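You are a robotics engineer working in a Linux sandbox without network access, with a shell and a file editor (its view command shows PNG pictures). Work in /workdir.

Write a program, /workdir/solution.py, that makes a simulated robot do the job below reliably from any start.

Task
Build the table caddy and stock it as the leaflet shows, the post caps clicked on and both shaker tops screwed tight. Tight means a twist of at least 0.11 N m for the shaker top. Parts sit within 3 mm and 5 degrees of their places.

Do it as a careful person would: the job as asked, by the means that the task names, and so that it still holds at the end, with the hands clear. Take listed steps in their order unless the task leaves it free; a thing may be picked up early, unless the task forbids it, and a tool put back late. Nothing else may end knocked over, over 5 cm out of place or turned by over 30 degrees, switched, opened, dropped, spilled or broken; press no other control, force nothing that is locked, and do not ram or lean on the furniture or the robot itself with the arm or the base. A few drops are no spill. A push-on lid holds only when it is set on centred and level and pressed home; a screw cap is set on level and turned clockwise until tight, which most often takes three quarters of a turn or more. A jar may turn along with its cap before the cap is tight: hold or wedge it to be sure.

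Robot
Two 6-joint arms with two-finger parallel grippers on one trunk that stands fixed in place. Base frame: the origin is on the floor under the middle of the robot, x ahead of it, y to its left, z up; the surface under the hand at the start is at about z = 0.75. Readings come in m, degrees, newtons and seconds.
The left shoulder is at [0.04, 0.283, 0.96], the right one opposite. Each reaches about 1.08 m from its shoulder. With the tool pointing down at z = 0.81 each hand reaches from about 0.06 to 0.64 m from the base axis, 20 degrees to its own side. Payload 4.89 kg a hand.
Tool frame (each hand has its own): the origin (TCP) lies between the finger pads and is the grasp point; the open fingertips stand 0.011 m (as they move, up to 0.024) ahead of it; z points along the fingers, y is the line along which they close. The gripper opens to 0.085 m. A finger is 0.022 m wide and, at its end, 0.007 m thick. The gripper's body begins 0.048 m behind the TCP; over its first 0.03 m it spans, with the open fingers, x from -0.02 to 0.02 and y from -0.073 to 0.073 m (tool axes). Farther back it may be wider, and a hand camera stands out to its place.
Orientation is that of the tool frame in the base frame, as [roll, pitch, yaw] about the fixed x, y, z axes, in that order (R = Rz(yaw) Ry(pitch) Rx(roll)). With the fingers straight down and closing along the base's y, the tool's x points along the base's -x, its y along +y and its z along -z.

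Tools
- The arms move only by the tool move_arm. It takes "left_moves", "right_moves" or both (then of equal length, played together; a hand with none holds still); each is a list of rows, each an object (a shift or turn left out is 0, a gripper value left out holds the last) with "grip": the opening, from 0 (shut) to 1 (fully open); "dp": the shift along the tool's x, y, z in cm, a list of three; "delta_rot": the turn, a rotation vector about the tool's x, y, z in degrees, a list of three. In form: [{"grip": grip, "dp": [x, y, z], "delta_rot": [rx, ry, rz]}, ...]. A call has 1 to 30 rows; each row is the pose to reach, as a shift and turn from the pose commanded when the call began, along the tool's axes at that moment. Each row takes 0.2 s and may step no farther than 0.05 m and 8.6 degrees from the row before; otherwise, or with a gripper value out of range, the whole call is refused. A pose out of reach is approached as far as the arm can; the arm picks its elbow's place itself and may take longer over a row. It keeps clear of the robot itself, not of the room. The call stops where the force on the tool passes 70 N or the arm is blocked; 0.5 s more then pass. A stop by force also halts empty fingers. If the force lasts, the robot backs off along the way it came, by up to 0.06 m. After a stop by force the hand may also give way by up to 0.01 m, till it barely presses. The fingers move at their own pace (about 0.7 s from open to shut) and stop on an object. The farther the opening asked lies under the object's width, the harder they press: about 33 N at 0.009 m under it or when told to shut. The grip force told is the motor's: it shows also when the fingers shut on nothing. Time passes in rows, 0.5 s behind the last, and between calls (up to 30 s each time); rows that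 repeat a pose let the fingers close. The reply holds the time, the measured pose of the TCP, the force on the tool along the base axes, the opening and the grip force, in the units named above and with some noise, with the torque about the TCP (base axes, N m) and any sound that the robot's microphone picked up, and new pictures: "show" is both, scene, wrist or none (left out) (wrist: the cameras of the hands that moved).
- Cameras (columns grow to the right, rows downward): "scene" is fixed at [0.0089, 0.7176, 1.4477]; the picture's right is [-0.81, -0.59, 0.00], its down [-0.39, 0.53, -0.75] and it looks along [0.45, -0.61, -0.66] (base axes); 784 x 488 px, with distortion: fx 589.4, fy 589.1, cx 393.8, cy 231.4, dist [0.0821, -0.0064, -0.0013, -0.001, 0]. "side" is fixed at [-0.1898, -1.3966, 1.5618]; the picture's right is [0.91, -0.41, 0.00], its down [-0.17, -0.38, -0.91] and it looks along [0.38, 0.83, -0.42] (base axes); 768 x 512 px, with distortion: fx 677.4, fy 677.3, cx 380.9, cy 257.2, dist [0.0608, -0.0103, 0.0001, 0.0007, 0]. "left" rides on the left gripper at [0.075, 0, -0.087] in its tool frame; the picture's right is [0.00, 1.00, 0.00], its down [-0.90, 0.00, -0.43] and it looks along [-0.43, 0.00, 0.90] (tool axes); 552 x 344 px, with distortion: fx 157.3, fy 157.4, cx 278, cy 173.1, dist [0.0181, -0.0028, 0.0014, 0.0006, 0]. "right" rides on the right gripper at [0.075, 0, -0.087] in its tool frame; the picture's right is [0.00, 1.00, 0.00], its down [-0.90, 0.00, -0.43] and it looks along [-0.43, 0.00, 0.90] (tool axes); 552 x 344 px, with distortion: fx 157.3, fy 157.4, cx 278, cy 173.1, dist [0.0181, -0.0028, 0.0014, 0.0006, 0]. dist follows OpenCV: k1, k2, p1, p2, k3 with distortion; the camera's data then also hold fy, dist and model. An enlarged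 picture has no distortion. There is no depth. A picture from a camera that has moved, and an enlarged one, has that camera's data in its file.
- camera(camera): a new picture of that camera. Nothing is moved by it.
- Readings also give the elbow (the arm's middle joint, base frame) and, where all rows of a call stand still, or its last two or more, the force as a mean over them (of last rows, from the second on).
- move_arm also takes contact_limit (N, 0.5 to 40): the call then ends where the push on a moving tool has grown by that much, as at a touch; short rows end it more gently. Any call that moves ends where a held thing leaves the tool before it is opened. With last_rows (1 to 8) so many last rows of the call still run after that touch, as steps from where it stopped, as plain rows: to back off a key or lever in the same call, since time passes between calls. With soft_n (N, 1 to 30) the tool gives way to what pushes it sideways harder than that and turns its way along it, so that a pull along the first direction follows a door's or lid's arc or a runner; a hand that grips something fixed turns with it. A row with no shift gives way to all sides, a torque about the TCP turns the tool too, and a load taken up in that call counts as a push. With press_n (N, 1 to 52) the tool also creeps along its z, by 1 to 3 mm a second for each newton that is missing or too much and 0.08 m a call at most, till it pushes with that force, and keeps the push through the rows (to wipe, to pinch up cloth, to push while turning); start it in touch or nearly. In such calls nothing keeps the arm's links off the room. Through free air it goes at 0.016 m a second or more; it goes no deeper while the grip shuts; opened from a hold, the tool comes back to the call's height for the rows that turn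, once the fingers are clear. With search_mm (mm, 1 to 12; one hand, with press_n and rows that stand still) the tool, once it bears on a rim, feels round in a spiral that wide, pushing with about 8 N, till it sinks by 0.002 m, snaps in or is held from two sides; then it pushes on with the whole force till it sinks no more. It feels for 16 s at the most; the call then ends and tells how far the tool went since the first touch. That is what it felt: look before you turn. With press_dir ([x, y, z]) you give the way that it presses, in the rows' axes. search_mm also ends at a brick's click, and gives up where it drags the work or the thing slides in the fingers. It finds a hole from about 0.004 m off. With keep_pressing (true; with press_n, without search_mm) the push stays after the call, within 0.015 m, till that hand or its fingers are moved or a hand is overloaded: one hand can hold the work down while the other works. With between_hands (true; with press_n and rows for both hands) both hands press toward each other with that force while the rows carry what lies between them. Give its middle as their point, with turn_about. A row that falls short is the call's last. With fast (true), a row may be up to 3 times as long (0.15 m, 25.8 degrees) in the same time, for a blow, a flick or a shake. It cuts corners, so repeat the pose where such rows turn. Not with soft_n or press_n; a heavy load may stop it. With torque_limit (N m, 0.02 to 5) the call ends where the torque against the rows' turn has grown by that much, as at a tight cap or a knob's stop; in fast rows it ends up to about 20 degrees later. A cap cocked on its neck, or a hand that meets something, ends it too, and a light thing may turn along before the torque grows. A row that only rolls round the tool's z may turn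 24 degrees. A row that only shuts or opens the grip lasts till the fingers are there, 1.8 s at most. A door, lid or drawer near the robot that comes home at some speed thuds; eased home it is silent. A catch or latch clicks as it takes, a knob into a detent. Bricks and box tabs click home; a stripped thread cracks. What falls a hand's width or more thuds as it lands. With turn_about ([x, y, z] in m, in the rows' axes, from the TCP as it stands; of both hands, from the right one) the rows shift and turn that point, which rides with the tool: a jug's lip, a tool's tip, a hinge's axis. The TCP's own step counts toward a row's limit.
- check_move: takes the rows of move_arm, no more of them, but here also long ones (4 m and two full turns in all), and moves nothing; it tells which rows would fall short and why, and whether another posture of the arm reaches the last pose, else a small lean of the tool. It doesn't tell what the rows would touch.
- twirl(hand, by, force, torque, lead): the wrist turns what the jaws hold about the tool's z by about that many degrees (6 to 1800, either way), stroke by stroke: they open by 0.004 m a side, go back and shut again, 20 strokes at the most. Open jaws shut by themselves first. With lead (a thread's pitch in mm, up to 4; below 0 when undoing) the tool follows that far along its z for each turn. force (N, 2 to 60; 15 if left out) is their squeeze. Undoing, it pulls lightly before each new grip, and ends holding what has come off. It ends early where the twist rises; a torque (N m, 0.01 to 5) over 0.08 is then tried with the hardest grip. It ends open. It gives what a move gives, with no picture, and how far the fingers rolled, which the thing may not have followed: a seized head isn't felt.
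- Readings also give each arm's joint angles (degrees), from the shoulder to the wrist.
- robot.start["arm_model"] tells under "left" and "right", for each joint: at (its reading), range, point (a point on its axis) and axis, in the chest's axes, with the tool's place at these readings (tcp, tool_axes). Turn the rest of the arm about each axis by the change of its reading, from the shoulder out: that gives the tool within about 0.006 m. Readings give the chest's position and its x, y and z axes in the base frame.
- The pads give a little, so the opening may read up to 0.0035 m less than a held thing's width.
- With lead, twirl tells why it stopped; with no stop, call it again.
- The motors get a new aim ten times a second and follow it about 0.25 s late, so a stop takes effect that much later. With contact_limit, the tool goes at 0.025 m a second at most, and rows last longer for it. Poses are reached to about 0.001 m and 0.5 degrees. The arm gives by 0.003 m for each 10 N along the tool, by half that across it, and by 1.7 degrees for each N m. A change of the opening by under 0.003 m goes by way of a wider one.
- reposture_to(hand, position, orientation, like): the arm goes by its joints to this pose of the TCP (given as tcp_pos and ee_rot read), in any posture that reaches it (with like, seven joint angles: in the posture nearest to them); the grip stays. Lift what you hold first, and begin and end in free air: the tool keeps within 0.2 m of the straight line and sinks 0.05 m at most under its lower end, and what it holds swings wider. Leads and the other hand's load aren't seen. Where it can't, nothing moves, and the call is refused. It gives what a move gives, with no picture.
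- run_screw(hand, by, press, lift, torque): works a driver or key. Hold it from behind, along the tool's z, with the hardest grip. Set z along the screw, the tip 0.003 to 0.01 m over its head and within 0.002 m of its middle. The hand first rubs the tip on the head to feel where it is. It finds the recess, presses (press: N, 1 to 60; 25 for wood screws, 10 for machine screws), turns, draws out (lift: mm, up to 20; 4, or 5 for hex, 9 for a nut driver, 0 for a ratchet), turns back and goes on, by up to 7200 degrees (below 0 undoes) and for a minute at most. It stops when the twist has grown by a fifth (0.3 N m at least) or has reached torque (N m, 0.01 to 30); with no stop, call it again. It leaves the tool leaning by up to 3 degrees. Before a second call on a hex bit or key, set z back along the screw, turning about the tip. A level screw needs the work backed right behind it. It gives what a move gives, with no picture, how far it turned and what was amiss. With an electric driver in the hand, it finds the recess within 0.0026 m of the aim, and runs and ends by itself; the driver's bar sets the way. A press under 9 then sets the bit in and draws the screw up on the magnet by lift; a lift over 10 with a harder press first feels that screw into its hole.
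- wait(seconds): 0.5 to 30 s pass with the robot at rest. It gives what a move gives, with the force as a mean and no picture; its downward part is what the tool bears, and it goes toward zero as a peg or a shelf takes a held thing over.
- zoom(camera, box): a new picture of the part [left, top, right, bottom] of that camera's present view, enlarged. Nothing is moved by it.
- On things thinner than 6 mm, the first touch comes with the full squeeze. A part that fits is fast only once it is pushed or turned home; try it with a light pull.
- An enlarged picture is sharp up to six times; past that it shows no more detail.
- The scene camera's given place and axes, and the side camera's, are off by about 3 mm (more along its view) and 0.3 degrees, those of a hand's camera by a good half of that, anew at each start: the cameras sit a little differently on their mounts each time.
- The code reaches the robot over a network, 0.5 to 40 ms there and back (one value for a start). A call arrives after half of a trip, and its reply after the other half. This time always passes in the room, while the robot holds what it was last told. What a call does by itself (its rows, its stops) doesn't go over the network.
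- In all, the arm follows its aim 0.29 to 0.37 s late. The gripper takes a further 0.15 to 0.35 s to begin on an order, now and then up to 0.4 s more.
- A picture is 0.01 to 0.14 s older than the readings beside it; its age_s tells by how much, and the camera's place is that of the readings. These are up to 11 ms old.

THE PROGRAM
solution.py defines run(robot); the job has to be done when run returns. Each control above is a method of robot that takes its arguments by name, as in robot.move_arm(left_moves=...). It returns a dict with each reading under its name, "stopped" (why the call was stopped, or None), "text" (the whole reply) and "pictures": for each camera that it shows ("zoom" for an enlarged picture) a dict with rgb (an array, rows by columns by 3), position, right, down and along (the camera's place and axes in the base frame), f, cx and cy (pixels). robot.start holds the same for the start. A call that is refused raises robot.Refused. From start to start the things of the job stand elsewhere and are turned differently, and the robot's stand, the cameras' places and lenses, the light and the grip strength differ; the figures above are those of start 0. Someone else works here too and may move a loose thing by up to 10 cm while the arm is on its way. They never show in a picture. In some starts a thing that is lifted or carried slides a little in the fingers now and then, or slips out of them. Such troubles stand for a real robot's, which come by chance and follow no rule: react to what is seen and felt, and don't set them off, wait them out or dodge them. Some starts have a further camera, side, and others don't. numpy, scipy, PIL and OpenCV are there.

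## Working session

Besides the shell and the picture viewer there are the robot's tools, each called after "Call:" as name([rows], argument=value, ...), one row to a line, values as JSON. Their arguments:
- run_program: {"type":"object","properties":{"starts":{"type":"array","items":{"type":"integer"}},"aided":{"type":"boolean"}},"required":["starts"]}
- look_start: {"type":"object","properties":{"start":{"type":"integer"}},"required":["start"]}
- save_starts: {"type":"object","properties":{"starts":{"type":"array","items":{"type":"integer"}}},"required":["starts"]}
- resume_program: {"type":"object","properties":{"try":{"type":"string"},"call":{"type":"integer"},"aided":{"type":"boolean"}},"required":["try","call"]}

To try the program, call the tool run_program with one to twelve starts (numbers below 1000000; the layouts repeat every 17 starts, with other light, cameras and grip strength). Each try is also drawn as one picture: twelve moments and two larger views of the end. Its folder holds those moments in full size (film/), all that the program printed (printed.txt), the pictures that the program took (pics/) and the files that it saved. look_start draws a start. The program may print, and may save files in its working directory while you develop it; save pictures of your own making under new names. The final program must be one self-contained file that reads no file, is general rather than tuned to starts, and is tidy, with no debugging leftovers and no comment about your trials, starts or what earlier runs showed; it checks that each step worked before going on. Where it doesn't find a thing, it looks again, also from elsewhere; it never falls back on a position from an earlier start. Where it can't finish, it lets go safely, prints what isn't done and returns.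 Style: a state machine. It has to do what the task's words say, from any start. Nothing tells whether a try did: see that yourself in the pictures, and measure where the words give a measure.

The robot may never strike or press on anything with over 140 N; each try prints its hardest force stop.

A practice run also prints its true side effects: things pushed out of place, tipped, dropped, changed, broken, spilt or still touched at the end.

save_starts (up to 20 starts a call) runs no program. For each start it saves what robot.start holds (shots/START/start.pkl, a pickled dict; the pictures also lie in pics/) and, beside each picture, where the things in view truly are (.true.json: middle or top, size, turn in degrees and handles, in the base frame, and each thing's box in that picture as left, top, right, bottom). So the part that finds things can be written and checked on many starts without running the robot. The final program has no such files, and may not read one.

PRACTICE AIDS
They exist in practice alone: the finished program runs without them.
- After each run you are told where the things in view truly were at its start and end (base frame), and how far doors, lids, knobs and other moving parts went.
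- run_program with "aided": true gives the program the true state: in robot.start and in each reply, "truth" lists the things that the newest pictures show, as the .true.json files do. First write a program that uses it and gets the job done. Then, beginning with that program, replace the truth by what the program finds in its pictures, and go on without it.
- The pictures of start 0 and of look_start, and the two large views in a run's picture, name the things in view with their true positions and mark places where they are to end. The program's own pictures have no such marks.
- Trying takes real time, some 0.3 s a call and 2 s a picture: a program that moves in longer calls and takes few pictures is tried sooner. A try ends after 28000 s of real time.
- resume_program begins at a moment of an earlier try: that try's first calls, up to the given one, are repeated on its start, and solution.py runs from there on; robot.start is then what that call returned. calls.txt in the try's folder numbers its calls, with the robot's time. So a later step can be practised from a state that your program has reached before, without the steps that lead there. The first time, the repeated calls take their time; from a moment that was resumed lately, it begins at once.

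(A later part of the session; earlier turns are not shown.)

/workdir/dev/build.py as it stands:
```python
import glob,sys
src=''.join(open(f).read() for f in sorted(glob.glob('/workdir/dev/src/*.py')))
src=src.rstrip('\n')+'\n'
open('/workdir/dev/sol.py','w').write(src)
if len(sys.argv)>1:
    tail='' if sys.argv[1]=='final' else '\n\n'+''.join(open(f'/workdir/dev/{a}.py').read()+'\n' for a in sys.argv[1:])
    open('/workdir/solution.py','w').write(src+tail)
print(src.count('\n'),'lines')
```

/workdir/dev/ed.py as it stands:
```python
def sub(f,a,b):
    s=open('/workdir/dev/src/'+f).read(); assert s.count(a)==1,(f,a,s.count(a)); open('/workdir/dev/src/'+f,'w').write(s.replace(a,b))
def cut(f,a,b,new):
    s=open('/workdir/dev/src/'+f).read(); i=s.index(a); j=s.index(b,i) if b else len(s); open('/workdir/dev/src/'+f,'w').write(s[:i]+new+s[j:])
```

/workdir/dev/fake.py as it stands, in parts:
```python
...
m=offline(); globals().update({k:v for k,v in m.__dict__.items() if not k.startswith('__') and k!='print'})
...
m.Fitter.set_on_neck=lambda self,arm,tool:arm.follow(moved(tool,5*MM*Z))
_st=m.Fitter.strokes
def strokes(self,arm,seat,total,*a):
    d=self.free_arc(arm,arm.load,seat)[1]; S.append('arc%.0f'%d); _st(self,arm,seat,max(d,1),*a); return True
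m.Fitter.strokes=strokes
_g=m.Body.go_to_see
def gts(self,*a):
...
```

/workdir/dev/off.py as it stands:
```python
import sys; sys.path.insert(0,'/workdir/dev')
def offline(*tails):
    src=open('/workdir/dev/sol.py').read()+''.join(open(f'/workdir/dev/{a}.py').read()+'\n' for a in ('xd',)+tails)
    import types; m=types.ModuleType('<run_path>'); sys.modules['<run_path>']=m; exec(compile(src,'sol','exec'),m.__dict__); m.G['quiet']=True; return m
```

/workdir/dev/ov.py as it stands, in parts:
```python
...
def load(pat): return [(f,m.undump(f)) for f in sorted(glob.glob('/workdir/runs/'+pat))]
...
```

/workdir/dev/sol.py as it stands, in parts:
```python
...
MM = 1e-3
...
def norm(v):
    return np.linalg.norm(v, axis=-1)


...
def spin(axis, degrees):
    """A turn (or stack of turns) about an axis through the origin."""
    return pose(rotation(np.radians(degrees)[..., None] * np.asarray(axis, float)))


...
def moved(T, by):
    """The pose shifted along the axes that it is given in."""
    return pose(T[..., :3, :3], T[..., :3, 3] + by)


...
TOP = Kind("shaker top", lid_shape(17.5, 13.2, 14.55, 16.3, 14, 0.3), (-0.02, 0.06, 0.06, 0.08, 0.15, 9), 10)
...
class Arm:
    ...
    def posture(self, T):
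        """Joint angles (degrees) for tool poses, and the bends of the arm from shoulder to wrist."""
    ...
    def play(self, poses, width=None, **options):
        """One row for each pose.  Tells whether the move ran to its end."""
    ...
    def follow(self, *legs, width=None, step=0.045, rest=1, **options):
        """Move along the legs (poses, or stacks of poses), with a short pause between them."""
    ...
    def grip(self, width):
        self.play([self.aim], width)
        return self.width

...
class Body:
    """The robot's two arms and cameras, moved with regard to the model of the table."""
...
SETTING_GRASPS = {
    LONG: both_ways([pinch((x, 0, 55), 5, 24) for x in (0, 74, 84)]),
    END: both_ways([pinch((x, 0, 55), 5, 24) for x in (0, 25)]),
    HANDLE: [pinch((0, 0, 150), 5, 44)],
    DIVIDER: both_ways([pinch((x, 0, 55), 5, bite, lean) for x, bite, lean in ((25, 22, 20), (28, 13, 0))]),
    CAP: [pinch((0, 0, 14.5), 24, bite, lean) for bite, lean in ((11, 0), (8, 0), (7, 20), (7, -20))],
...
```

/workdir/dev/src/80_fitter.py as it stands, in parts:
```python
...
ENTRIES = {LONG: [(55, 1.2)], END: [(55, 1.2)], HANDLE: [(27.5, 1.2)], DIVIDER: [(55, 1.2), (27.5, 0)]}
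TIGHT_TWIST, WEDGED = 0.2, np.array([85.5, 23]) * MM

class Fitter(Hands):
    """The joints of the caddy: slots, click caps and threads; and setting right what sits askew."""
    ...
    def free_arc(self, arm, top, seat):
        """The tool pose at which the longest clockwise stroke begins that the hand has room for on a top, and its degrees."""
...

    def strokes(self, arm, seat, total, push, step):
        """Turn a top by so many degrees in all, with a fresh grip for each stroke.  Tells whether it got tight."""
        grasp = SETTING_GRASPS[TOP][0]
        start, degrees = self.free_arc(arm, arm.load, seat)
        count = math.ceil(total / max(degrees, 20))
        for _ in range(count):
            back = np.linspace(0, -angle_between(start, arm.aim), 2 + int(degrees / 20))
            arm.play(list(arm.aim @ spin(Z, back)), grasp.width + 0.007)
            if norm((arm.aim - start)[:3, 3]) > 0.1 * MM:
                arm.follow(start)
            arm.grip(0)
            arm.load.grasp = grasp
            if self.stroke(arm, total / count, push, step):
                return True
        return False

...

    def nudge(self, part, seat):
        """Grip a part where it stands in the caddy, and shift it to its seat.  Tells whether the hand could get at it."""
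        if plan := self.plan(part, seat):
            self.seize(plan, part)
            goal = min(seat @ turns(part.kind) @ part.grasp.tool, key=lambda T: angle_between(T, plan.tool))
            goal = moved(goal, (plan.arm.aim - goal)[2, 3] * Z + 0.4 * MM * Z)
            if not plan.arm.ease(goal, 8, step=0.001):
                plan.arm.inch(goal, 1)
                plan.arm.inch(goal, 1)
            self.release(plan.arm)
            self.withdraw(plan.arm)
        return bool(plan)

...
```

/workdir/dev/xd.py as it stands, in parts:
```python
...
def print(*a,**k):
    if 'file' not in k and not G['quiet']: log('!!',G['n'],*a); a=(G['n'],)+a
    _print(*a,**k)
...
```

Call:
resume_program(try="034_start0", call=668, aided=true)

```text
start 0: the program crashed; ended at 1314 s after 106 calls; force stops 0; side effects: tc top1 is still touched; picture: runs/041_start0/film.png
truly, at the start (base frame, m): caddy base middle [0.48, 0.125, 0.791], turned -90.0 degrees; handle board middle [0.438, 0.48, 0.833], turned -5.0 degrees; long board middle [0.435, 0.44, 0.785], turned -5.0 degrees; end board middle [0.36, 0.359, 0.785], turned -5.0 degrees; cross divider middle [0.357, 0.316, 0.785], turned -5.0 degrees; long board middle [0.431, 0.397, 0.785], turned -5.0 degrees; end board middle [0.496, 0.349, 0.785], turned -5.0 degrees; cross divider middle [0.492, 0.306, 0.785], turned -5.0 degrees; salt pot middle [0.353, 0.069, 0.789], turned 111.0 degrees; pepper pot middle [0.343, 0.198, 0.789], turned 100.0 degrees; chilli pot middle [0.312, -0.217, 0.797], turned -173.0 degrees; toothpick pot middle [0.319, -0.377, 0.79], turned 61.0 degrees; sugar sachet carton middle [0.428, -0.081, 0.792], turned -16.0 degrees; cream napkin wad middle [0.525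, -0.095, 0.81], turned -90.0 degrees; post cap middle [0.582, -0.079, 0.757], turned 101.0 degrees; post cap middle [0.427, -0.363, 0.757], turned -73.0 degrees
truly, at the end (base frame, m): caddy base middle [0.481, 0.127, 0.791], turned -90.0 degrees; handle board middle [0.482, 0.128, 0.843], turned -90.0 degrees; long board middle [0.426, 0.127, 0.795], turned -90.0 degrees; end board middle [0.481, 0.014, 0.796], turned 0.0 degrees; cross divider middle [0.481, 0.069, 0.795], turned 0.0 degrees; long board middle [0.536, 0.128, 0.795], turned -90.0 degrees; end board middle [0.481, 0.242, 0.796], turned 0.0 degrees; cross divider middle [0.482, 0.186, 0.795], turned 2.0 degrees; salt pot middle [0.453, 0.214, 0.807], turned 158.0 degrees; pepper pot middle [0.457, 0.041, 0.808], turned -7.0 degrees; chilli pot middle [0.507, 0.213, 0.807], turned 179.0 degrees; toothpick pot middle [0.507, 0.043, 0.808], turned 90.0 degrees; sugar sachet carton middle [0.428, -0.081, 0.792], turned -16.0 degrees; cream napkin wad middle [0.525, -0.095, 0.81], turned -90.0 degrees; post cap middle [0.426, 0.241, 0.831], turned -169.0 degrees; post cap middle [0.535, 0.241, 0.831], turned 91.0 degrees
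resume /workdir/runs/034_start0/ck/0668_choose_1077.6.pkl
Traceback (most recent call last):
  File "solution.py", line 2209, in run
    try: job.run()
         ~~~~~~~^^
  File "solution.py", line 1886, in run
    state = state()
  File "solution.py", line 2186, in g
    return f(self)
  File "solution.py", line 2018, in screw
    self.slack_tops -= self.screw_home(arm, self.target(), self.base.pose @ self.seat)
                       ~~~~~~~~~~~~~~~^^^^^^^^^^^^^^^^^^^^^^^^^^^^^^^^^^^^^^^^^^^^^^^^
  File "solution.py", line 1829, in screw_home
    tight = self.strokes(arm, wedged, 720, -3 * MM * np.sign(y) * wedged[:3, 1] - 9 * MM * Z, 3)
  File "solution.py", line 1814, in strokes
    arm.play(list(arm.aim @ spin(Z, back)), grasp.width + 0.007)
    ~~~~~~~~^^^^^^^^^^^^^^^^^^^^^^^^^^^^^^^^^^^^^^^^^^^^^^^^^^^^
  File "solution.py", line 2159, in play
    try: ok=_play(self,poses,width,**o); return ok
            ~~~~~^^^^^^^^^^^^^^^^^^^^^^
  File "solution.py", line 939, in play
    reply = self.link.call("move_arm", **{self.name + "_moves": rows}, **options)
  File "solution.py", line 2115, in call
    G['n']+=1; G['link']=self; r=_call(self,name,**k)
                                 ~~~~~^^^^^^^^^^^^^^^
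  File "solution.py", line 1008, in call
    reply = getattr(self.robot, name)(**arguments)
Refused: row 2 steps farther than a row can; nothing moved
```

```bash
cd /workdir; cut -c1-260 runs/041*/log.txt | tail -75
```

```text
    721 1183.0 r 18  torque_=0.2 True [457.  211.5 863.1] err [-0.7 -0.9 -0.6] [0.  0.2 0.1] F=[-0.3  0.5  0.1] M=[ 0.   -0.01  0.  ] w=34.2 
    722 1185.3 r 4 w42  True [457.5 211.6 863.9] err [-0.2 -0.8  0.2] [-0.2  0.2  0. ] F=[ 0.1  0.  -0.5] M=[0.01 0.01 0.01] w=42.1 
    723 1187.2 r 1 w0  True [457.5 211.7 864.3] err [-0.2 -0.7  0.6] [-0.2  0.2  0. ] F=[-0.9 -0.2  0.9] M=[-0.02  0.    0.01] w=35.1 
    724 1191.7 r 18  torque_=0.2 True [457.2 211.4 862.7] err [-0.5 -1.  -1. ] [-0.3 -0.2  0.1] F=[ 0.4  0.7 -0.4] M=[-0.02  0.02  0.01] w=34.7 
    725 1193.3 r 4 w42  True [457.2 211.9 864.3] err [-0.5 -0.5  0.6] [-0.   0.1 -0.1] F=[-0.5  0.1 -0.2] M=[ 0.    0.02 -0.01] w=41.9 
    726 1194.8 r 1 w0  True [457.3 212.  864.5] err [-0.4 -0.4  0.8] [ 0.1  0.1 -0.2] F=[0.1 0.1 1.1] M=[-0.02 -0.04 -0.02] w=33.6 
    727 1200.0 r 18  torque_=0.2 True [457.7 210.8 864.2] err [ 0.  -1.6  0.5] [-0.1  0.2 -0.1] F=[-1.4  0.9  0.2] M=[0.04 0.04 0.02] w=33.6 
    728 1203.2 r 4 w42  True [457.5 211.6 863.9] err [-0.2 -0.8  0.2] [-0.3  0.1  0. ] F=[-0.1  0.3 -0.6] M=[ 0.01  0.   -0.01] w=42.0 
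    729 1205.2 r 1 w0  True [457.6 211.9 864.2] err [-0.1 -0.5  0.5] [-0.2  0.1  0. ] F=[ 0.1 -0.5  0. ] M=[-0.01  0.01  0.01] w=34.7 
    730 1209.5 r 18  torque_=0.2 True [457.8 211.4 862.4] err [ 0.1 -1.  -1.3] [-0.1 -0.1  0.2] F=[ 0.7 -2.   0.1] M=[-0.11  0.    0.02] w=34.7 
    731 1211.3 r 4 w42  True [457.4 212.3 863.7] err [-0.3 -0.1  0. ] [-0.1 -0.1  0.2] F=[ 0.1  0.1 -1.2] M=[0.01 0.01 0.01] w=41.9 
    732 1212.6 r 1 w0  True [457.5 212.4 863.9] err [-0.2  0.   0.2] [-0.2 -0.   0.2] F=[-0.3 -0.9  0.5] M=[-0.03  0.01 -0.02] w=34.3 
    733 1218.5 r 18  torque_=0.2 True [457.  211.8 863.5] err [-0.7 -0.6 -0.2] [-0.3 -0.   0.2] F=[-0.1 -1.9 -1.8] M=[-0.05  0.    0.02] w=34.3 
    734 1220.4 r 4 w42  True [456.9 212.1 863.9] err [-0.8 -0.3  0.2] [-0.3  0.1 -0.1] F=[ 0.4  0.6 -0.7] M=[-0.02 -0.01 -0.05] w=42.1 
    735 1221.6 r 1 w0  True [456.9 212.2 864. ] err [-0.8 -0.2  0.3] [-0.3  0.1 -0.1] F=[-0.8 -0.2  0.1] M=[0.   0.01 0.03] w=34.8 
    736 1224.8 r 18  torque_=0.2 False [459.1 211.4 860. ] err [ 1.4 -1.  -3.7] [ 0.   0.2 23.9] F=[-0.6 -0.2  1.1] M=[-0.05  0.04 -0.07] w=34.1 stopped in row 10 (right hand): the torque grew by the amount asked; the commanded pose is now the measured one
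    737 1226.3 r 4   True [457.1 211.5 860.4] err [2.  0.2 0.4] [ 0.2 -0.5 -0. ] F=[5.6 1.1 0.9] M=[ 0.05 -0.19  0.01] w=34.1 
    738 1228.8 r 1 w39  True [457.3 211.4 860.3] err [2.2 0.1 0.3] [ 0.2 -0.4 -0. ] F=[ 0.1 -1.5  0.6] M=[-0.01 -0.02 -0.02] w=39.1 
    739 1232.0 r 12   True [456.4 211.5 979.1] err [ 0.9  0.2 -0.9] [-0.1 -0.1  0. ] F=[0.1 0.6 0.4] M=[ 0.   -0.03 -0.01] w=39.1 
== 739 choose 1232s real 163 cpu 3 shaker top
== 739 take 1232s real 163 cpu 3 shaker top
 > seize shaker top left cost 5.4 open 49 tool (314.0 -282.2 786.9) yaw 5.0 tilt 179.9 grasp (0.0 0.0 29.6) yaw 180.0 tilt 180.0
    740 1237.3 r 21   True [ 381.7 -550.4 1100.2] err [ 1.7 -0.4  0.2] [ 0.3 -0.  -0. ] F=[0.6 0.3 0.1] M=[0.03 0.01 0.03] w=39.1 
    742 1245.8 l 26 w49  True [ 312.1 -282.6  858. ] err [-1.9 -0.4  1.1] [-0.1 -0.  -0.1] F=[-0.4  0.4 -0.5] M=[0.02 0.01 0.01] w=49.2 
 > 743 still_there TOP sup 0.69 n 113 d=(-0.2 -0.2 0.0) r=(0.0 0.0 0.9) (314.1 -281.9 757.4) yaw -174.1 tilt 0.1 
    744 1250.1 l 18  contact=4 True [ 313.3 -282.8  787.5] err [-0.7 -0.6  0.6] [-0.1 -0.  -0.1] F=[0.3 0.1 0.9] M=[-0.03 -0.01 -0.02] w=49.2 
    745 1251.0 l 1   True [ 313.3 -282.8  787.7] err [-0.7 -0.6  0.8] [-0.1 -0.  -0.1] F=[ 0.1 -0.5 -0.5] M=[ 0.02 -0.02 -0.01] w=49.2 
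    746 1252.9 l 1 w0  True [ 313.3 -282.9  787.8] err [-0.7 -0.7  0.9] [-0.1 -0.  -0.1] F=[-0.1 -0.2  0.8] M=[-0.01  0.    0.03] w=33.9 
    747 1254.8 l 6   True [ 313.7 -282.8  833.7] err [-0.3 -0.6 -1.2] [-0.1 -0.  -0.1] F=[-0.1  0.   0. ] M=[-0.05  0.01 -0.01] w=33.9 
== 747 carry 1255s real 175 cpu 3 shaker top
    749 1265.7 l 45   True [453.3  41.6 948.9] err [-1.4 -1.1  0.3] [ 0.3 -0.2 -0.1] F=[-0.3 -0.2  0.3] M=[-0.03  0.02  0.  ] w=33.9 
== 749 fit 1266s real 185 cpu 4 shaker top
 > 750 still_there BASE sup 0.47 n 146 d=(-0.3 0.7 0.0) r=(0.0 -0.1 -0.1) (481.4 127.2 749.5) yaw -90.1 tilt 0.1 
 > 751 refit_load TOP sup 0.78 n 111 d=(0.0 -0.1 0.5) r=(0.2 0.1 -0.0) (453.8 41.1 919.0) yaw 113.5 tilt 0.2 
 > 752 examine PEPPER sup 0.63 n 148 d=(0.8 0.1 1.8) r=(0.0 -0.1 -0.3) (455.2 41.7 769.1) yaw -90.3 tilt 0.1 
    753 1267.1 l 2   True [454.1  42.4 948.8] err [-0.6  0.1  0. ] [ 0.1 -0.1  0.2] F=[ 0.2  0.7 -0.8] M=[-0.01  0.02  0.01] w=33.9 
    754 1271.2 l 17  contact=4 True [454.4  41.6 882.3] err [-0.3 -0.7 -0.3] [ 0.1 -0.1  0.1] F=[-0.5  0.  -0.3] M=[ 0.   -0.01  0.01] w=33.9 
    755 1272.1 l 1   True [453.9  42.3 881.2] err [-0.8  0.  -0.3] [ 0.1 -0.1  0.1] F=[ 0.   0.1 -0.8] M=[ 0.   -0.01  0.  ] w=33.9 
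    756 1273.0 l 1   True [454.   42.4 880.1] err [-0.7  0.1 -0.3] [ 0.1 -0.1  0.1] F=[0.3 0.3 0.5] M=[-0.02 -0.05 -0.02] w=33.9 
    757 1274.2 l 3   True [454.8  41.  879.1] err [ 0.1 -1.3 -0.2] [ 0.1 -0.1  0.1] F=[-0.2  0.   0.6] M=[ 0.    0.01 -0.04] w=33.9 
    758 1276.3 l 7  contact=3 False [454.6  42.1 869.2] err [-0.1 -0.2  3.9] [ 0.  -0.   0.1] F=[-0.5  0.8  0.7] M=[0.01 0.   0.01] w=33.9 stopped in row 7 (left hand): the force on the tool changed by as much as was asked; the commanded pose now lies on the r
    759 1278.5 l 8  torque_=0.2 True [455.3  42.2 868.9] err [ 0.7  0.1 -0.3] [-0.2 -0.2 -0.2] F=[0.3 0.8 1.1] M=[ 0.   -0.05  0.04] w=33.9 
== 759 screw 1278s real 198 cpu 4 shaker top
    760 1281.3 l 8 w42  True [454.4  41.8 869.6] err [-0.2 -0.3  0.4] [-0.   0.1 -0.4] F=[ 1.1 -0.7  0.1] M=[0.01 0.02 0.01] w=41.8 
    761 1282.4 l 2   True [456.2  41.7 865.6] err [ 1.1 -0.1  0.7] [-0.1  0.4 -0.5] F=[0.3 0.  0.5] M=[0.   0.01 0.04] w=41.8 
    762 1283.7 l 1 w0  True [455.9  42.2 865.7] err [0.8 0.4 0.8] [-0.1  0.3 -0.5] F=[-0.1  1.3 -0.4] M=[ 0.   -0.01 -0.05] w=34.8 
    763 1288.0 l 18  torque_=0.2 True [455.9  41.4 864.5] err [ 0.8 -0.4 -0.4] [0.1 0.3 0.1] F=[-0.6 -0.1  0.2] M=[-0.02  0.04  0.02] w=34.8 
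    764 1290.6 l 8 w42  True [455.9  41.2 865.5] err [ 0.8 -0.6  0.6] [-0.1  0.1 -0.2] F=[-0.3 -0.4  0.2] M=[ 0.02 -0.02 -0.01] w=41.9 
    765 1292.1 l 1 w0  True [456.   41.2 865.6] err [ 0.9 -0.6  0.7] [-0.   0.  -0.2] F=[-0.2 -0.5 -0.3] M=[ 0.01 -0.01  0.  ] w=34.8 
    766 1296.4 l 18  torque_=0.2 True [455.3  41.3 864.7] err [ 0.2 -0.5 -0.2] [-0.2  0.1 -0.3] F=[ 0.2  0.5 -0.2] M=[0.01 0.01 0.  ] w=34.8 
    767 1298.9 l 8 w42  True [456.   41.5 865.4] err [ 0.9 -0.3  0.5] [-0.2  0.3 -0.4] F=[-0.2  0.5  0.3] M=[-0.01 -0.02  0.01] w=41.8 
    768 1300.1 l 1 w0  True [455.9  41.4 865.4] err [ 0.8 -0.4  0.5] [-0.2  0.3 -0.3] F=[-0.8  0.2 -0.1] M=[ 0.01 -0.02  0.01] w=34.7 
    769 1304.4 l 18  torque_=0.2 True [455.7  41.7 864.5] err [ 0.6 -0.1 -0.4] [-0.2  0.3 -0.2] F=[ 0.8  0.1 -0.7] M=[0.   0.   0.01] w=34.7 
    770 1307.3 l 8 w42  True [455.9  41.8 865.4] err [ 0.8 -0.   0.5] [-0.2  0.1 -0.2] F=[-0.2 -0.7 -0.3] M=[ 0.03  0.   -0.01] w=41.8 
    771 1308.6 l 1 w0  True [455.9  41.7 865.4] err [ 0.8 -0.1  0.5] [-0.2  0.1 -0.2] F=[-0.2 -0.1  0.3] M=[ 0.   -0.03 -0.01] w=34.7 
    772 1312.9 l 18  torque_=0.2 True [456.3  41.7 864.6] err [ 1.2 -0.1 -0.3] [-0.1  0.2 -0.2] F=[0.1 0.3 0.1] M=[-0.03  0.    0.  ] w=34.7 
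    773 1313.9 l 2   True [458.2  40.6 865.5] err [ 0.6 -0.8  0.6] [-0.2  0.4 -0.2] F=[-3.1 -0.8 -0.1] M=[ 0.05  0.12 -0.02] w=34.7 
    774 1313.9 l 4 w42  exc [458.2  40.6 865.5] err [ 0.6 -0.8  0.6] [  -0.4   -0.1 -119.9] F=[-3.1 -0.8 -0.1] M=[ 0.05  0.12 -0.02] w=34.7 
END 1314s real 233 cpu 4 base (480.7 126.9 749.5) yaw -90.0 tilt 0.1
  final divider d=(-1.3 0.2 0.0) r=(-0.0 0.0 0.0)
  final divider d=(-0.7 0.7 0.0) r=(-0.0 -0.0 0.4)
  final end board d=(0.3 -0.6 -0.5) r=(-0.1 0.0 -0.1)
  final end board d=(-0.6 0.6 -0.2) r=(0.0 -0.0 -0.0)
  final long board d=(-0.5 -0.2 0.3) r=(0.2 0.0 -0.0)
  final long board d=(0.2 0.2 0.4) r=(0.1 0.0 -0.0)
  final handle d=(0.1 -0.3 -0.2) r=(-0.2 -0.0 -0.3)
  final chilli pot d=(-1.3 0.8 0.5) r=(-0.0 -0.0 -0.3)
  final toothpick pot d=(-0.4 0.7 1.0) r=(-0.0 -0.0 0.1)
  final shaker d=(0.0 0.0 0.0) r=(0.0 0.0 0.0)
  final pepper pot d=(0.8 0.1 1.8) r=(0.0 -0.1 -0.3)
  final shaker top d=(2.0 3.0 2.3) r=(-0.5 0.0 89.5)
  final post cap d=(0.1 0.5 0.8) r=(0.0 0.0 0.3)
  final post cap d=(0.6 0.4 1.0) r=(-0.0 0.0 2.4)
  final post cap d=(0.1 0.2 1.2) r=(0.0 0.0 -8.4)
  final post cap d=(0.4 0.1 1.3) r=(-0.0 -0.0 -7.8)
```

```bash
cd /workdir; cut -c1-230 runs/041*/log.txt | head -62 | tail -48
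```

```text
 > 678 refit_load TOP sup 0.76 n 120 d=(-1.0 -0.5 0.4) r=(-1.1 0.1 -0.0) (457.0 213.0 919.6) yaw -179.7 tilt 1.2 
 > 679 examine SALT sup 0.72 n 124 d=(-0.7 0.6 0.4) r=(-0.1 0.0 0.4) (455.7 212.1 767.9) yaw -89.6 tilt 0.1 
    680 1101.6 r 2   True [455.1 212.6 948. ] err [ 1.   0.4 -0.5] [-0.3  0.1  0.1] F=[ 0.9 -0.3  0.1] M=[-0.02  0.02  0.  ] w=34.6 
    681 1105.7 r 17  contact=4 True [454.9 212.7 879.5] err [ 0.8  0.5 -1.3] [-0.3  0.1  0.1] F=[-0.3 -0.4 -0.7] M=[ 0.   -0.02  0.03] w=34.6 
    682 1106.5 r 1   True [455.  212.7 879.7] err [ 0.9  0.5 -0. ] [-0.3  0.1  0.1] F=[-0.7 -1.2 -1.1] M=[-0.02 -0.01  0.  ] w=34.6 
    683 1107.4 r 1   True [454.7 212.3 878.2] err [ 0.6  0.1 -0.4] [ 0.4 -0.   0.1] F=[-0.4 -0.4 -0.2] M=[ 0.02 -0.03  0.02] w=34.6 
    684 1108.7 r 3   True [453.9 211.5 878.4] err [-0.2 -0.7  0.9] [ 0.4 -0.   0.1] F=[-0.6 -0.7  0.5] M=[ 0.02 -0.03  0.  ] w=34.6 
    685 1110.9 r 8  contact=3 False [454.3 213.3 868.2] err [0.2 1.1 4.7] [-0.   0.  -0.2] F=[-0.3  0.2 -0.3] M=[0.03 0.   0.03] w=33.9 stopped in row 8 (right hand): the force on the tool changed by as much as was asked; the comm
    686 1113.3 r 8  torque_=0.2 True [453.4 213.1 867.9] err [-0.9 -0.2 -0.3] [-0.1 -0.2 -0. ] F=[ 0.6 -1.8 -2.8] M=[ 0.03  0.   -0.04] w=33.9 
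== 686 screw 1113s real 30 cpu 2 shaker top
    687 1115.2 r 4 w42  True [453.6 212.8 868.7] err [-0.7 -0.5  0.5] [-0.3  0.   0.1] F=[-0.4  0.5  0.3] M=[0.01 0.02 0.02] w=41.9 
    688 1116.3 r 2   True [454.6 211.4 864.6] err [-1.2 -0.6  0.9] [-0.1 -0.1  0.1] F=[-0.4  1.2 -1.1] M=[0.01 0.02 0.01] w=41.9 
    689 1118.5 r 1 w0  True [454.6 211.6 864.8] err [-1.2 -0.4  1.1] [-0.1 -0.1 -0. ] F=[ 0.3 -0.4  2.8] M=[-0.08  0.03 -0.01] w=35.0 
    690 1120.9 r 9  torque_=0.2 True [454.8 211.5 864.3] err [-1.  -0.5  0.6] [ 0.  -0.2  0.1] F=[-0.4  1.4  3. ] M=[0.01 0.   0.01] w=35.0 
    691 1122.6 r 4 w42  True [455.4 211.6 863.8] err [-0.4 -0.4  0.1] [-0.4 -0.1  0.3] F=[-0.1  0.4  0.2] M=[-0.03 -0.01  0.  ] w=41.9 
    692 1124.8 r 1 w0  True [455.5 211.8 863.9] err [-0.3 -0.2  0.2] [-0.4 -0.1  0.1] F=[-0.4  0.6 -0.3] M=[ 0.02 -0.02 -0.02] w=34.2 
    693 1127.2 r 9  torque_=0.2 True [455.8 210.8 863.7] err [ 0.  -1.2  0. ] [-0.2 -0.   0.1] F=[0.6 0.1 0.3] M=[0.   0.01 0.01] w=34.2 
    694 1129.3 r 4 w42  True [455.3 211.8 863.3] err [-0.5 -0.2 -0.4] [-0.2 -0.1  0.2] F=[-0.5 -0.4  0.6] M=[0.01 0.03 0.02] w=42.0 
    695 1130.6 r 1 w0  True [455.3 211.8 863.3] err [-0.5 -0.2 -0.4] [-0.2 -0.1  0.2] F=[-0.4  0.8  0.4] M=[-0.03  0.01  0.02] w=35.0 
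    696 1133.1 r 9  torque_=0.2 True [455.4 211.7 863. ] err [-0.4 -0.3 -0.7] [-0.2 -0.   0.2] F=[ 0.  -0.1 -0.5] M=[-0.01 -0.01  0.01] w=35.0 
    697 1134.8 r 4 w42  True [455.3 211.7 863.1] err [-0.5 -0.3 -0.6] [-0.3 -0.1  0.2] F=[-0.2  0.6 -0.6] M=[-0.03 -0.04 -0.01] w=41.9 
    698 1136.0 r 1 w0  True [455.3 211.8 863.1] err [-0.5 -0.2 -0.6] [-0.3 -0.1  0.2] F=[-0.4 -0.1  0.3] M=[-0.02  0.03 -0.02] w=34.4 
    699 1138.5 r 9  torque_=0.2 True [456.  211.2 863.1] err [ 0.2 -0.8 -0.6] [-0.4 -0.1  0.1] F=[-0.2 -0.9  0.4] M=[-0.02  0.01  0.02] w=34.4 
    700 1140.4 r 4 w42  True [456.1 211.3 864. ] err [ 0.3 -0.7  0.3] [-0.3 -0.   0.2] F=[0.8 0.3 0.5] M=[-0.03  0.03 -0.04] w=42.2 
    701 1141.7 r 1 w0  True [456.  211.3 864.1] err [ 0.2 -0.7  0.4] [-0.2 -0.   0.2] F=[ 0.7 -1.1  0. ] M=[ 0.03  0.01 -0.02] w=34.9 
    702 1144.1 r 9  torque_=0.2 True [455.3 210.5 863.5] err [-0.5 -1.5 -0.2] [-0.1 -0.3 -0. ] F=[0.8 0.2 0.1] M=[ 0.   -0.09  0.01] w=34.9 
    703 1146.0 r 4 w42  True [455.7 210.9 863.7] err [-0.1 -1.1  0. ] [ 0.  -0.2 -0. ] F=[ 0.2  0.1 -0.2] M=[ 0.    0.03 -0.01] w=41.9 
    704 1148.2 r 1 w0  True [455.6 210.8 863.8] err [-0.2 -1.2  0.1] [ 0.1 -0.2 -0.1] F=[ 0.4  0.7 -0.3] M=[0.01 0.01 0.03] w=34.8 
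    705 1150.8 r 9  torque_=0.2 True [455.7 211.  863.6] err [-0.1 -1.  -0.1] [-0.  -0.1  0.1] F=[0.6 0.2 0.5] M=[ 0.   -0.02  0.  ] w=34.8 
    706 1152.5 r 4 w42  True [455.1 211.8 864.1] err [-0.7 -0.2  0.4] [-0.1 -0.1  0.3] F=[0.1 0.5 0.9] M=[-0.02 -0.01  0.02] w=42.0 
    707 1154.4 r 1 w0  True [455.3 211.6 864.3] err [-0.5 -0.4  0.6] [ 0.  -0.1  0.2] F=[0.  0.1 0. ] M=[ 0.01  0.02 -0.01] w=34.2 
    708 1156.9 r 9  torque_=0.2 True [454.7 210.6 863.8] err [-1.1 -1.4  0.1] [-0.1  0.2  0.1] F=[-0.1  0.   0.3] M=[0.01 0.   0.01] w=34.2 
    709 1158.6 r 4 w42  True [455.3 211.  864. ] err [-0.5 -1.   0.3] [-0.3  0.1 -0. ] F=[ 0.3  0.  -0.1] M=[0.01 0.   0.01] w=42.0 
    710 1160.5 r 1 w0  True [455.3 210.9 864.2] err [-0.5 -1.1  0.5] [-0.3  0.1 -0. ] F=[-0.2 -0.1  0.9] M=[ 0.02 -0.03  0.02] w=34.9 
    711 1163.0 r 9  torque_=0.2 True [455.  211.5 863.9] err [-0.8 -0.5  0.2] [0.  0.  0.1] F=[-0.3  1.2  0.9] M=[-0.01 -0.01  0.02] w=34.9 
    712 1164.9 r 4 w42  True [455.1 211.5 863.9] err [-0.7 -0.5  0.2] [-0.1  0.   0.2] F=[-0.1 -0.4 -0.7] M=[0.04 0.   0.01] w=42.1 
    713 1166.2 r 1 w0  True [455.2 211.7 863.9] err [-0.6 -0.3  0.2] [-0.1  0.   0.2] F=[-0.3  0.9  1.1] M=[-0.01  0.01 -0.05] w=34.2 
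    714 1168.6 r 9  torque_=0.2 True [455.  211.1 863. ] err [-0.8 -0.9 -0.7] [-0.1 -0.1 -0.1] F=[ 0.8 -0.2  1.2] M=[-0.02 -0.05  0.02] w=34.0 
    715 1170.5 r 4 w42  True [455.4 210.5 864. ] err [-0.4 -1.5  0.3] [-0.1 -0.1  0.2] F=[-0.7 -0.7 -0.1] M=[-0.05  0.01  0.02] w=42.0 
    716 1171.8 r 1 w0  True [455.4 210.7 864.3] err [-0.4 -1.3  0.6] [-0.3 -0.   0.3] F=[-0.2 -0.3  3.5] M=[-0.13  0.04  0.  ] w=34.5 
    717 1174.3 r 9  torque_=0.2 True [455.7 211.2 863.8] err [-0.1 -0.8  0.1] [-0.2  0.1  0.1] F=[-0.9 -0.4  0.9] M=[-0.01  0.02  0.04] w=34.5 
    718 1175.3 r 2   True [457.  211.4 863.7] err [-0.7 -1.   0. ] [-0.3  0.1  0.1] F=[-2.3 -1.   0.3] M=[-0.02  0.07  0.  ] w=34.5 
    719 1177.3 r 4 w42  True [457.5 211.7 863.9] err [-0.2 -0.7  0.2] [ 0.  -0.2  0.1] F=[-0.4 -0.3  0.1] M=[0.02 0.01 0.02] w=42.2 
    720 1178.6 r 1 w0  True [457.5 211.9 864. ] err [-0.2 -0.5  0.3] [ 0.  -0.2  0.1] F=[ 0.1 -0.1  0.7] M=[-0.04  0.    0.02] w=34.8 
    721 1183.0 r 18  torque_=0.2 True [457.  211.5 863.1] err [-0.7 -0.9 -0.6] [0.  0.2 0.1] F=[-0.3  0.5  0.1] M=[ 0.   -0.01  0.  ] w=34.2 
    722 1185.3 r 4 w42  True [457.5 211.6 863.9] err [-0.2 -0.8  0.2] [-0.2  0.2  0. ] F=[ 0.1  0.  -0.5] M=[0.01 0.01 0.01] w=42.1 
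    723 1187.2 r 1 w0  True [457.5 211.7 864.3] err [-0.2 -0.7  0.6] [-0.2  0.2  0. ] F=[-0.9 -0.2  0.9] M=[-0.02  0.    0.01] w=35.1 
    724 1191.7 r 18  torque_=0.2 True [457.2 211.4 862.7] err [-0.5 -1.  -1. ] [-0.3 -0.2  0.1] F=[ 0.4  0.7 -0.4] M=[-0.02  0.02  0.01] w=34.7 
```

```bash
cd /workdir; python3 - <<'E'
import sys; sys.path.insert(0,'dev')
from ed import *
f='80_fitter.py'
print(open('dev/ed.py').read())
E
```

```text
def sub(f,a,b):
    s=open('/workdir/dev/src/'+f).read(); assert s.count(a)==1,(f,a,s.count(a)); open('/workdir/dev/src/'+f,'w').write(s.replace(a,b))
def cut(f,a,b,new):
    s=open('/workdir/dev/src/'+f).read(); i=s.index(a); j=s.index(b,i) if b else len(s); open('/workdir/dev/src/'+f,'w').write(s[:i]+new+s[j:])
```

```bash
cd /workdir; python3 - <<'E'
import sys; sys.path.insert(0,'dev')
from ed import *
f='80_fitter.py'
cut(f,'    def strokes(self','    def nudge(','''    def regrip(self, arm, tool):
        """Open the fingers round a top, roll the hand to a pose, and close them again."""
        grasp = SETTING_GRASPS[TOP][0]
        roll = arm.side * (arm.posture(arm.aim)[0][5] - arm.posture(tool)[0][5])
        arm.play(list(arm.aim @ spin(Z, np.linspace(0, roll, 2 + int(abs(roll) / 20)))), grasp.width + 0.007)
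        if norm((arm.aim - tool)[:3, 3]) > 0.1 * MM:
            arm.follow(tool)
        arm.grip(0)
        arm.load.grasp = grasp

    def screw_home(self, arm, seat, home):
        """Screw the held top down.  Tells whether it got tight.

        Its pot turns along till its corners are wedged in the pocket, and is turned back afterwards."""
        start, degrees = self.free_arc(arm, arm.load, seat)
        tight, turned_by = False, 0
        while not tight and turned_by < 1200:
            self.regrip(arm, start)
            tight = self.stroke(arm, degrees, -5 * MM * Z, 8 if turned_by + degrees <= 500 else 3)
            turned_by += degrees
        self.regrip(arm, start @ spin(Z, WEDGED))
        arm.follow(start @ spin(Z, WEDGED / 2), moved(start, (home - start)[:3, 3] * (1, 1, 0)), step=0.002)
        return tight

''')
sub(f,'TIGHT_TWIST, WEDGED = 0.2, np.array([85.5, 23]) * MM','# The twist (N m) at which a top counts as tight, and the degrees that a pot turns before its pocket wedges it.\nTIGHT_TWIST, WEDGED = 0.2, 21')
s=open('dev/fake.py').read()
a=s.index('_st=m.Fitter.strokes'); b=s.index('_g=m.Body.go_to_see')
s=s[:a]+'''_st=m.Fitter.stroke
def stroke(self,arm,d,*a):
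    S.append('arc%.0f'%d); _st(self,arm,d,*a); return True
m.Fitter.stroke=stroke
'''+s[b:]
open('dev/fake.py','w').write(s)
E
python3 dev/build.py xd; python3 dev/build.py; (timeout 500 python3 dev/fake.py "[4]" v > tmp/f4.txt 2>&1 &) 
```

```text
2093 lines
2093 lines
```

Call:
resume_program(try="034_start0", call=668, aided=true)

```text
start 0: the program ran to its end; ended at 1659 s after 318 calls; force stops 0; side effects: none; picture: runs/042_start0/film.png
truly, at the start (base frame, m): caddy base middle [0.48, 0.125, 0.791], turned -90.0 degrees; handle board middle [0.438, 0.48, 0.833], turned -5.0 degrees; long board middle [0.435, 0.44, 0.785], turned -5.0 degrees; end board middle [0.36, 0.359, 0.785], turned -5.0 degrees; cross divider middle [0.357, 0.316, 0.785], turned -5.0 degrees; long board middle [0.431, 0.397, 0.785], turned -5.0 degrees; end board middle [0.496, 0.349, 0.785], turned -5.0 degrees; cross divider middle [0.492, 0.306, 0.785], turned -5.0 degrees; salt pot middle [0.353, 0.069, 0.789], turned 111.0 degrees; pepper pot middle [0.343, 0.198, 0.789], turned 100.0 degrees; chilli pot middle [0.312, -0.217, 0.797], turned -173.0 degrees; toothpick pot middle [0.319, -0.377, 0.79], turned 61.0 degrees; sugar sachet carton middle [0.428, -0.081, 0.792], turned -16.0 degrees; cream napkin wad middle [0.525, -0.095, 0.81], turned -90.0 degrees; post cap middle [0.582, -0.079, 0.757], turned 101.0 degrees; post cap middle [0.427, -0.363, 0.757], turned -73.0 degrees
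truly, at the end (base frame, m): caddy base middle [0.481, 0.127, 0.791], turned -90.0 degrees; handle board middle [0.482, 0.127, 0.843], turned -90.0 degrees; long board middle [0.426, 0.126, 0.795], turned -90.0 degrees; end board middle [0.482, 0.013, 0.795], turned 0.0 degrees; cross divider middle [0.482, 0.068, 0.796], turned -4.0 degrees; long board middle [0.536, 0.127, 0.795], turned -90.0 degrees; end board middle [0.482, 0.241, 0.795], turned 0.0 degrees; cross divider middle [0.482, 0.186, 0.795], turned -2.0 degrees; salt pot middle [0.455, 0.212, 0.807], turned -179.0 degrees; pepper pot middle [0.455, 0.042, 0.807], turned 0.0 degrees; chilli pot middle [0.507, 0.212, 0.807], turned 179.0 degrees; toothpick pot middle [0.507, 0.043, 0.808], turned 90.0 degrees; sugar sachet carton middle [0.454, 0.128, 0.802], turned -90.0 degrees; cream napkin wad middle [0.508, 0.127, 0.82], turned -91.0 degrees; post cap middle [0.426, 0.241, 0.831], turned -169.0 degrees; post cap middle [0.535, 0.241, 0.831], turned 91.0 degrees
resume /workdir/runs/034_start0/ck/0668_choose_1077.6.pkl
863 Trouble: the napkin wad does not enter its pocket.
876 Trouble: the napkin wad does not enter its pocket.
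889 Trouble: the napkin wad does not enter its pocket.
902 Trouble: the napkin wad does not enter its pocket.
915 Trouble: the napkin wad does not enter its pocket.
986 The caddy is built and stocked.
```

```bash
cd /workdir; grep -v "^    " runs/042*/log.txt | cut -c1-200 | sed -n 1,95p
```

```text
== 668 choose 1078s real 1 cpu 1 
== 668 take 1078s real 1 cpu 1 shaker top
 > seize shaker top right cost 4.3 open 49 tool (314.8 -13.3 782.8) yaw -107.1 tilt 161.9 grasp (0.0 0.0 29.6) yaw 180.0 tilt 180.0
 > 671 still_there TOP sup 0.67 n 130 d=(-0.3 0.3 -0.1) r=(-0.1 0.2 0.4) (314.9 -23.0 754.8) yaw 150.3 tilt 18.1 
== 675 carry 1095s real 11 cpu 2 shaker top
== 676 fit 1100s real 16 cpu 2 shaker top
 > 677 still_there BASE sup 0.74 n 115 d=(0.0 0.9 -0.0) r=(-0.0 0.0 0.1) (481.7 126.9 749.5) yaw -89.9 tilt 0.1 
 > 678 refit_load TOP sup 0.72 n 115 d=(-1.4 -0.3 0.8) r=(-1.5 0.4 0.0) (456.7 212.8 919.5) yaw -179.7 tilt 1.6 
 > 679 examine SALT sup 0.73 n 124 d=(-0.6 0.7 0.4) r=(-0.1 0.0 0.5) (455.8 211.9 767.8) yaw -89.5 tilt 0.0 
== 686 screw 1114s real 32 cpu 3 shaker top
== 735 choose 1225s real 144 cpu 3 shaker top
== 735 take 1225s real 144 cpu 3 shaker top
 > seize shaker top left cost 5.4 open 49 tool (314.0 -282.2 786.9) yaw 5.0 tilt 179.9 grasp (0.0 0.0 29.6) yaw 180.0 tilt 180.0
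 > 740 still_there TOP sup 0.71 n 113 d=(-0.4 -0.3 0.0) r=(0.0 0.0 1.9) (314.3 -281.8 757.4) yaw -173.1 tilt 0.1 
== 744 carry 1249s real 157 cpu 4 shaker top
== 746 fit 1260s real 167 cpu 4 shaker top
 > 747 still_there BASE sup 0.49 n 150 d=(-0.1 0.7 0.0) r=(-0.0 -0.0 -0.2) (481.5 127.0 749.5) yaw -90.2 tilt 0.1 
 > 748 refit_load TOP sup 0.78 n 111 d=(-0.1 -0.2 0.3) r=(-0.8 0.4 -0.2) (454.0 42.8 919.3) yaw 113.2 tilt 1.0 
 > 749 examine PEPPER sup 0.61 n 149 d=(0.9 0.1 1.6) r=(0.0 -0.1 -0.3) (455.2 41.6 769.0) yaw -90.3 tilt 0.1 
== 756 screw 1273s real 183 cpu 4 shaker top
== 786 choose 1353s real 267 cpu 5 shaker top
== 786 inspect 1353s real 267 cpu 5 
 > 796 refit_base BASE sup 0.54 n 493 d=(0.3 0.0 -0.0) r=(-0.0 0.0 -0.1) (480.8 126.6 749.4) yaw -90.1 tilt 0.1 
 > 796 examine SHAKER sup 0.58 n 378 d=(-0.6 -1.7 0.5) r=(0.0 0.0 -7.8) (453.6 211.6 767.9) yaw -97.8 tilt 0.1 
 > 796 examine SHAKER sup 0.67 n 359 d=(-0.5 -0.5 0.5) r=(0.0 -0.1 -9.4) (454.6 42.8 767.9) yaw -99.4 tilt 0.1 
== 796 adjust 1358s real 273 cpu 6 
 > seize shaker left cost 3.3 open 49 tool (453.4 211.5 863.7) yaw 172.2 tilt 179.9 grasp (0.0 0.0 95.8) yaw 180.0 tilt 180.0
 > 798 still_there SHAKER sup 0.70 n 181 d=(0.2 0.1 0.1) r=(-0.1 -0.0 -0.2) (453.6 211.5 768.0) yaw -98.0 tilt 0.0 
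 > seize shaker left cost 2.6 open 49 tool (454.5 42.9 863.7) yaw -174.4 tilt 179.9 grasp (0.0 0.0 95.8) yaw -165.0 tilt 180.0
 > 808 still_there SHAKER sup 0.65 n 205 d=(0.0 -0.1 0.1) r=(-0.0 0.1 1.5) (454.5 42.8 768.0) yaw -97.9 tilt 0.0 
== 816 inspect 1396s real 296 cpu 7 
 > 826 refit_base BASE sup 0.58 n 523 d=(0.1 0.2 -0.0) r=(-0.0 -0.0 -0.0) (481.0 126.5 749.4) yaw -90.1 tilt 0.1 
 > 826 examine SHAKER sup 0.74 n 313 d=(-0.8 -0.5 0.7) r=(-0.0 0.1 0.6) (454.9 211.8 768.0) yaw -89.5 tilt 0.1 
 > 826 examine SHAKER sup 0.65 n 379 d=(0.0 0.2 0.5) r=(-0.0 -0.0 -0.3) (455.4 42.1 767.8) yaw -90.4 tilt 0.0 
== 826 choose 1401s real 302 cpu 8 
== 826 take 1401s real 302 cpu 8 sugar carton
 > seize sugar carton right cost 5.5 open 53 tool (371.6 -64.8 835.7) yaw -16.4 tilt 171.2 grasp (59.0 0.0 78.1) yaw 180.0 tilt 171.2
 > 828 still_there CARTON sup 0.75 n 23 d=(-0.3 -0.3 -0.0) r=(-0.0 0.0 -0.2) (428.5 -81.0 757.6) yaw 163.4 tilt 0.1 
== 832 carry 1418s real 314 cpu 9 sugar carton
== 834 fit 1424s real 322 cpu 9 sugar carton
 > 837 refit_base BASE sup 0.47 n 339 d=(0.2 -0.5 -0.0) r=(-0.0 -0.0 0.3) (480.4 126.3 749.4) yaw -89.8 tilt 0.1 
 > 839 refit_load CARTON sup 0.56 n 130 d=(0.3 0.5 -0.6) r=(0.5 -0.5 0.1) (453.1 127.0 943.6) yaw 90.1 tilt 3.6 
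== 848 choose 1450s real 345 cpu 13 sugar carton
== 848 take 1450s real 345 cpu 13 napkin wad
 > seize napkin wad right cost 4.6 open 52 tool (525.6 -34.8 861.7) yaw -90.3 tilt 169.4 grasp (60.1 0.0 104.3) yaw 180.0 tilt 169.5
 > 850 still_there WAD sup 0.63 n 23 d=(1.1 0.3 -0.1) r=(0.0 -0.0 0.4) (525.6 -96.1 757.3) yaw -89.9 tilt 0.1 
== 854 carry 1463s real 353 cpu 13 napkin wad
== 855 fit 1467s real 356 cpu 14 napkin wad
 > 858 refit_base BASE sup 0.42 n 347 d=(1.0 -1.0 -0.0) r=(-0.0 -0.0 0.1) (479.4 125.3 749.4) yaw -89.8 tilt 0.1 
 > 860 refit_load WAD sup 0.70 n 143 d=(-0.3 0.7 1.0) r=(0.3 0.0 -0.4) (506.6 128.1 946.2) yaw 89.8 tilt 2.6 
!! 863 Trouble: the napkin wad does not enter its pocket.
== 863 recover 1478s real 367 cpu 15 napkin wad
== 867 carry 1485s real 372 cpu 15 napkin wad
== 868 fit 1487s real 374 cpu 15 napkin wad
 > 871 refit_base BASE sup 0.42 n 377 d=(-0.4 0.3 0.0) r=(-0.0 -0.0 -0.1) (479.8 125.8 749.4) yaw -89.8 tilt 0.1 
 > 873 refit_load WAD sup 0.65 n 144 d=(-0.1 -0.5 -0.4) r=(0.1 0.2 -0.0) (505.6 125.3 944.4) yaw 90.3 tilt 2.4 
!! 876 Trouble: the napkin wad does not enter its pocket.
== 876 recover 1498s real 384 cpu 16 napkin wad
== 880 carry 1504s real 390 cpu 16 napkin wad
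== 881 fit 1507s real 393 cpu 16 napkin wad
 > 884 refit_base BASE sup 0.42 n 382 d=(-0.7 0.5 0.0) r=(-0.0 0.0 -0.1) (480.3 126.4 749.4) yaw -89.9 tilt 0.1 
 > 886 refit_load WAD sup 0.68 n 144 d=(0.1 0.2 -0.8) r=(-0.0 -0.2 0.1) (506.2 126.2 944.7) yaw 89.9 tilt 2.4 
!! 889 Trouble: the napkin wad does not enter its pocket.
== 889 recover 1518s real 405 cpu 17 napkin wad
== 893 carry 1524s real 411 cpu 17 napkin wad
== 894 fit 1527s real 414 cpu 17 napkin wad
 > 897 refit_base BASE sup 0.45 n 354 d=(1.1 -0.5 -0.0) r=(-0.0 -0.0 0.2) (479.8 125.3 749.4) yaw -89.7 tilt 0.1 
 > 899 refit_load WAD sup 0.69 n 143 d=(-0.1 0.1 0.6) r=(0.0 0.0 -0.1) (507.8 127.8 945.5) yaw 89.9 tilt 2.5 
!! 902 Trouble: the napkin wad does not enter its pocket.
== 902 recover 1537s real 426 cpu 18 napkin wad
== 906 carry 1544s real 436 cpu 18 napkin wad
== 907 fit 1546s real 438 cpu 18 napkin wad
 > 910 refit_base BASE sup 0.43 n 377 d=(-0.4 0.0 0.0) r=(-0.0 -0.0 -0.1) (479.8 125.6 749.4) yaw -89.8 tilt 0.1 
 > 912 refit_load WAD sup 0.69 n 145 d=(0.0 0.2 0.2) r=(0.0 0.1 -0.0) (507.4 125.3 944.4) yaw 90.4 tilt 2.8 
!! 915 Trouble: the napkin wad does not enter its pocket.
== 915 recover 1557s real 448 cpu 19 napkin wad
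== 919 carry 1564s real 456 cpu 19 napkin wad
== 920 fit 1566s real 458 cpu 19 napkin wad
 > 923 refit_base BASE sup 0.42 n 378 d=(-0.6 0.1 0.0) r=(-0.0 0.0 -0.1) (479.9 126.2 749.5) yaw -89.9 tilt 0.1 
 > 925 refit_load WAD sup 0.67 n 145 d=(-0.0 -0.3 -0.1) r=(-0.0 -0.2 0.1) (507.4 126.9 945.5) yaw 89.9 tilt 2.0 
== 934 choose 1588s real 474 cpu 20 napkin wad
== 934 inspect 1588s real 474 cpu 20 
 > 945 refit_base BASE sup 0.45 n 496 d=(-0.8 0.9 0.1) r=(0.0 -0.0 -0.1) (480.8 127.0 749.5) yaw -90.0 tilt 0.1 
 > 945 examine CARTON sup 0.75 n 169 d=(-5.6 0.9 0.5) r=(0.0 0.0 0.9) (454.4 132.5 768.0) yaw -89.1 tilt 0.1 
 > 945 examine WAD sup 0.57 n 247 d=(-1.7 -2.1 -0.0) r=(-0.0 -0.1 0.9) (506.0 128.7 767.5) yaw -89.2 tilt 0.1 
== 945 adjust 1597s real 482 cpu 21 
== 957 inspect 1626s real 503 cpu 22 
 > 967 refit_base BASE sup 0.45 n 648 d=(0.2 -0.0 -0.1) r=(-0.0 0.0 0.1) (480.8 126.8 749.5) yaw -89.9 tilt 0.1 
 > 967 examine CARTON sup 0.82 n 165 d=(-3.4 0.5 0.4) r=(-0.0 0.1 0.6) (454.1 130.2 767.8) yaw -89.4 tilt 0.2 
 > 967 examine WAD sup 0.54 n 227 d=(0.5 0.0 0.9) r=(-0.1 -0.1 -0.6) (508.1 126.3 768.4) yaw -90.6 tilt 0.1 
== 967 adjust 1631s real 508 cpu 22 
== 973 inspect 1647s real 519 cpu 23 
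 > 983 refit_base BASE sup 0.42 n 628 d=(-0.1 -0.0 -0.1) r=(-0.0 0.0 -0.1) (480.8 126.9 749.3) yaw -90.0 tilt 0.1 
 > 983 examine CARTON sup 0.83 n 184 d=(-1.5 0.3 0.4) r=(0.0 0.1 0.3) (453.9 128.4 767.7) yaw -89.7 tilt 0.1 
 > 983 examine WAD sup 0.59 n 237 d=(0.3 0.6 0.3) r=(0.1 -0.0 -0.8) (508.6 126.7 767.7) yaw -90.8 tilt 0.1 
```

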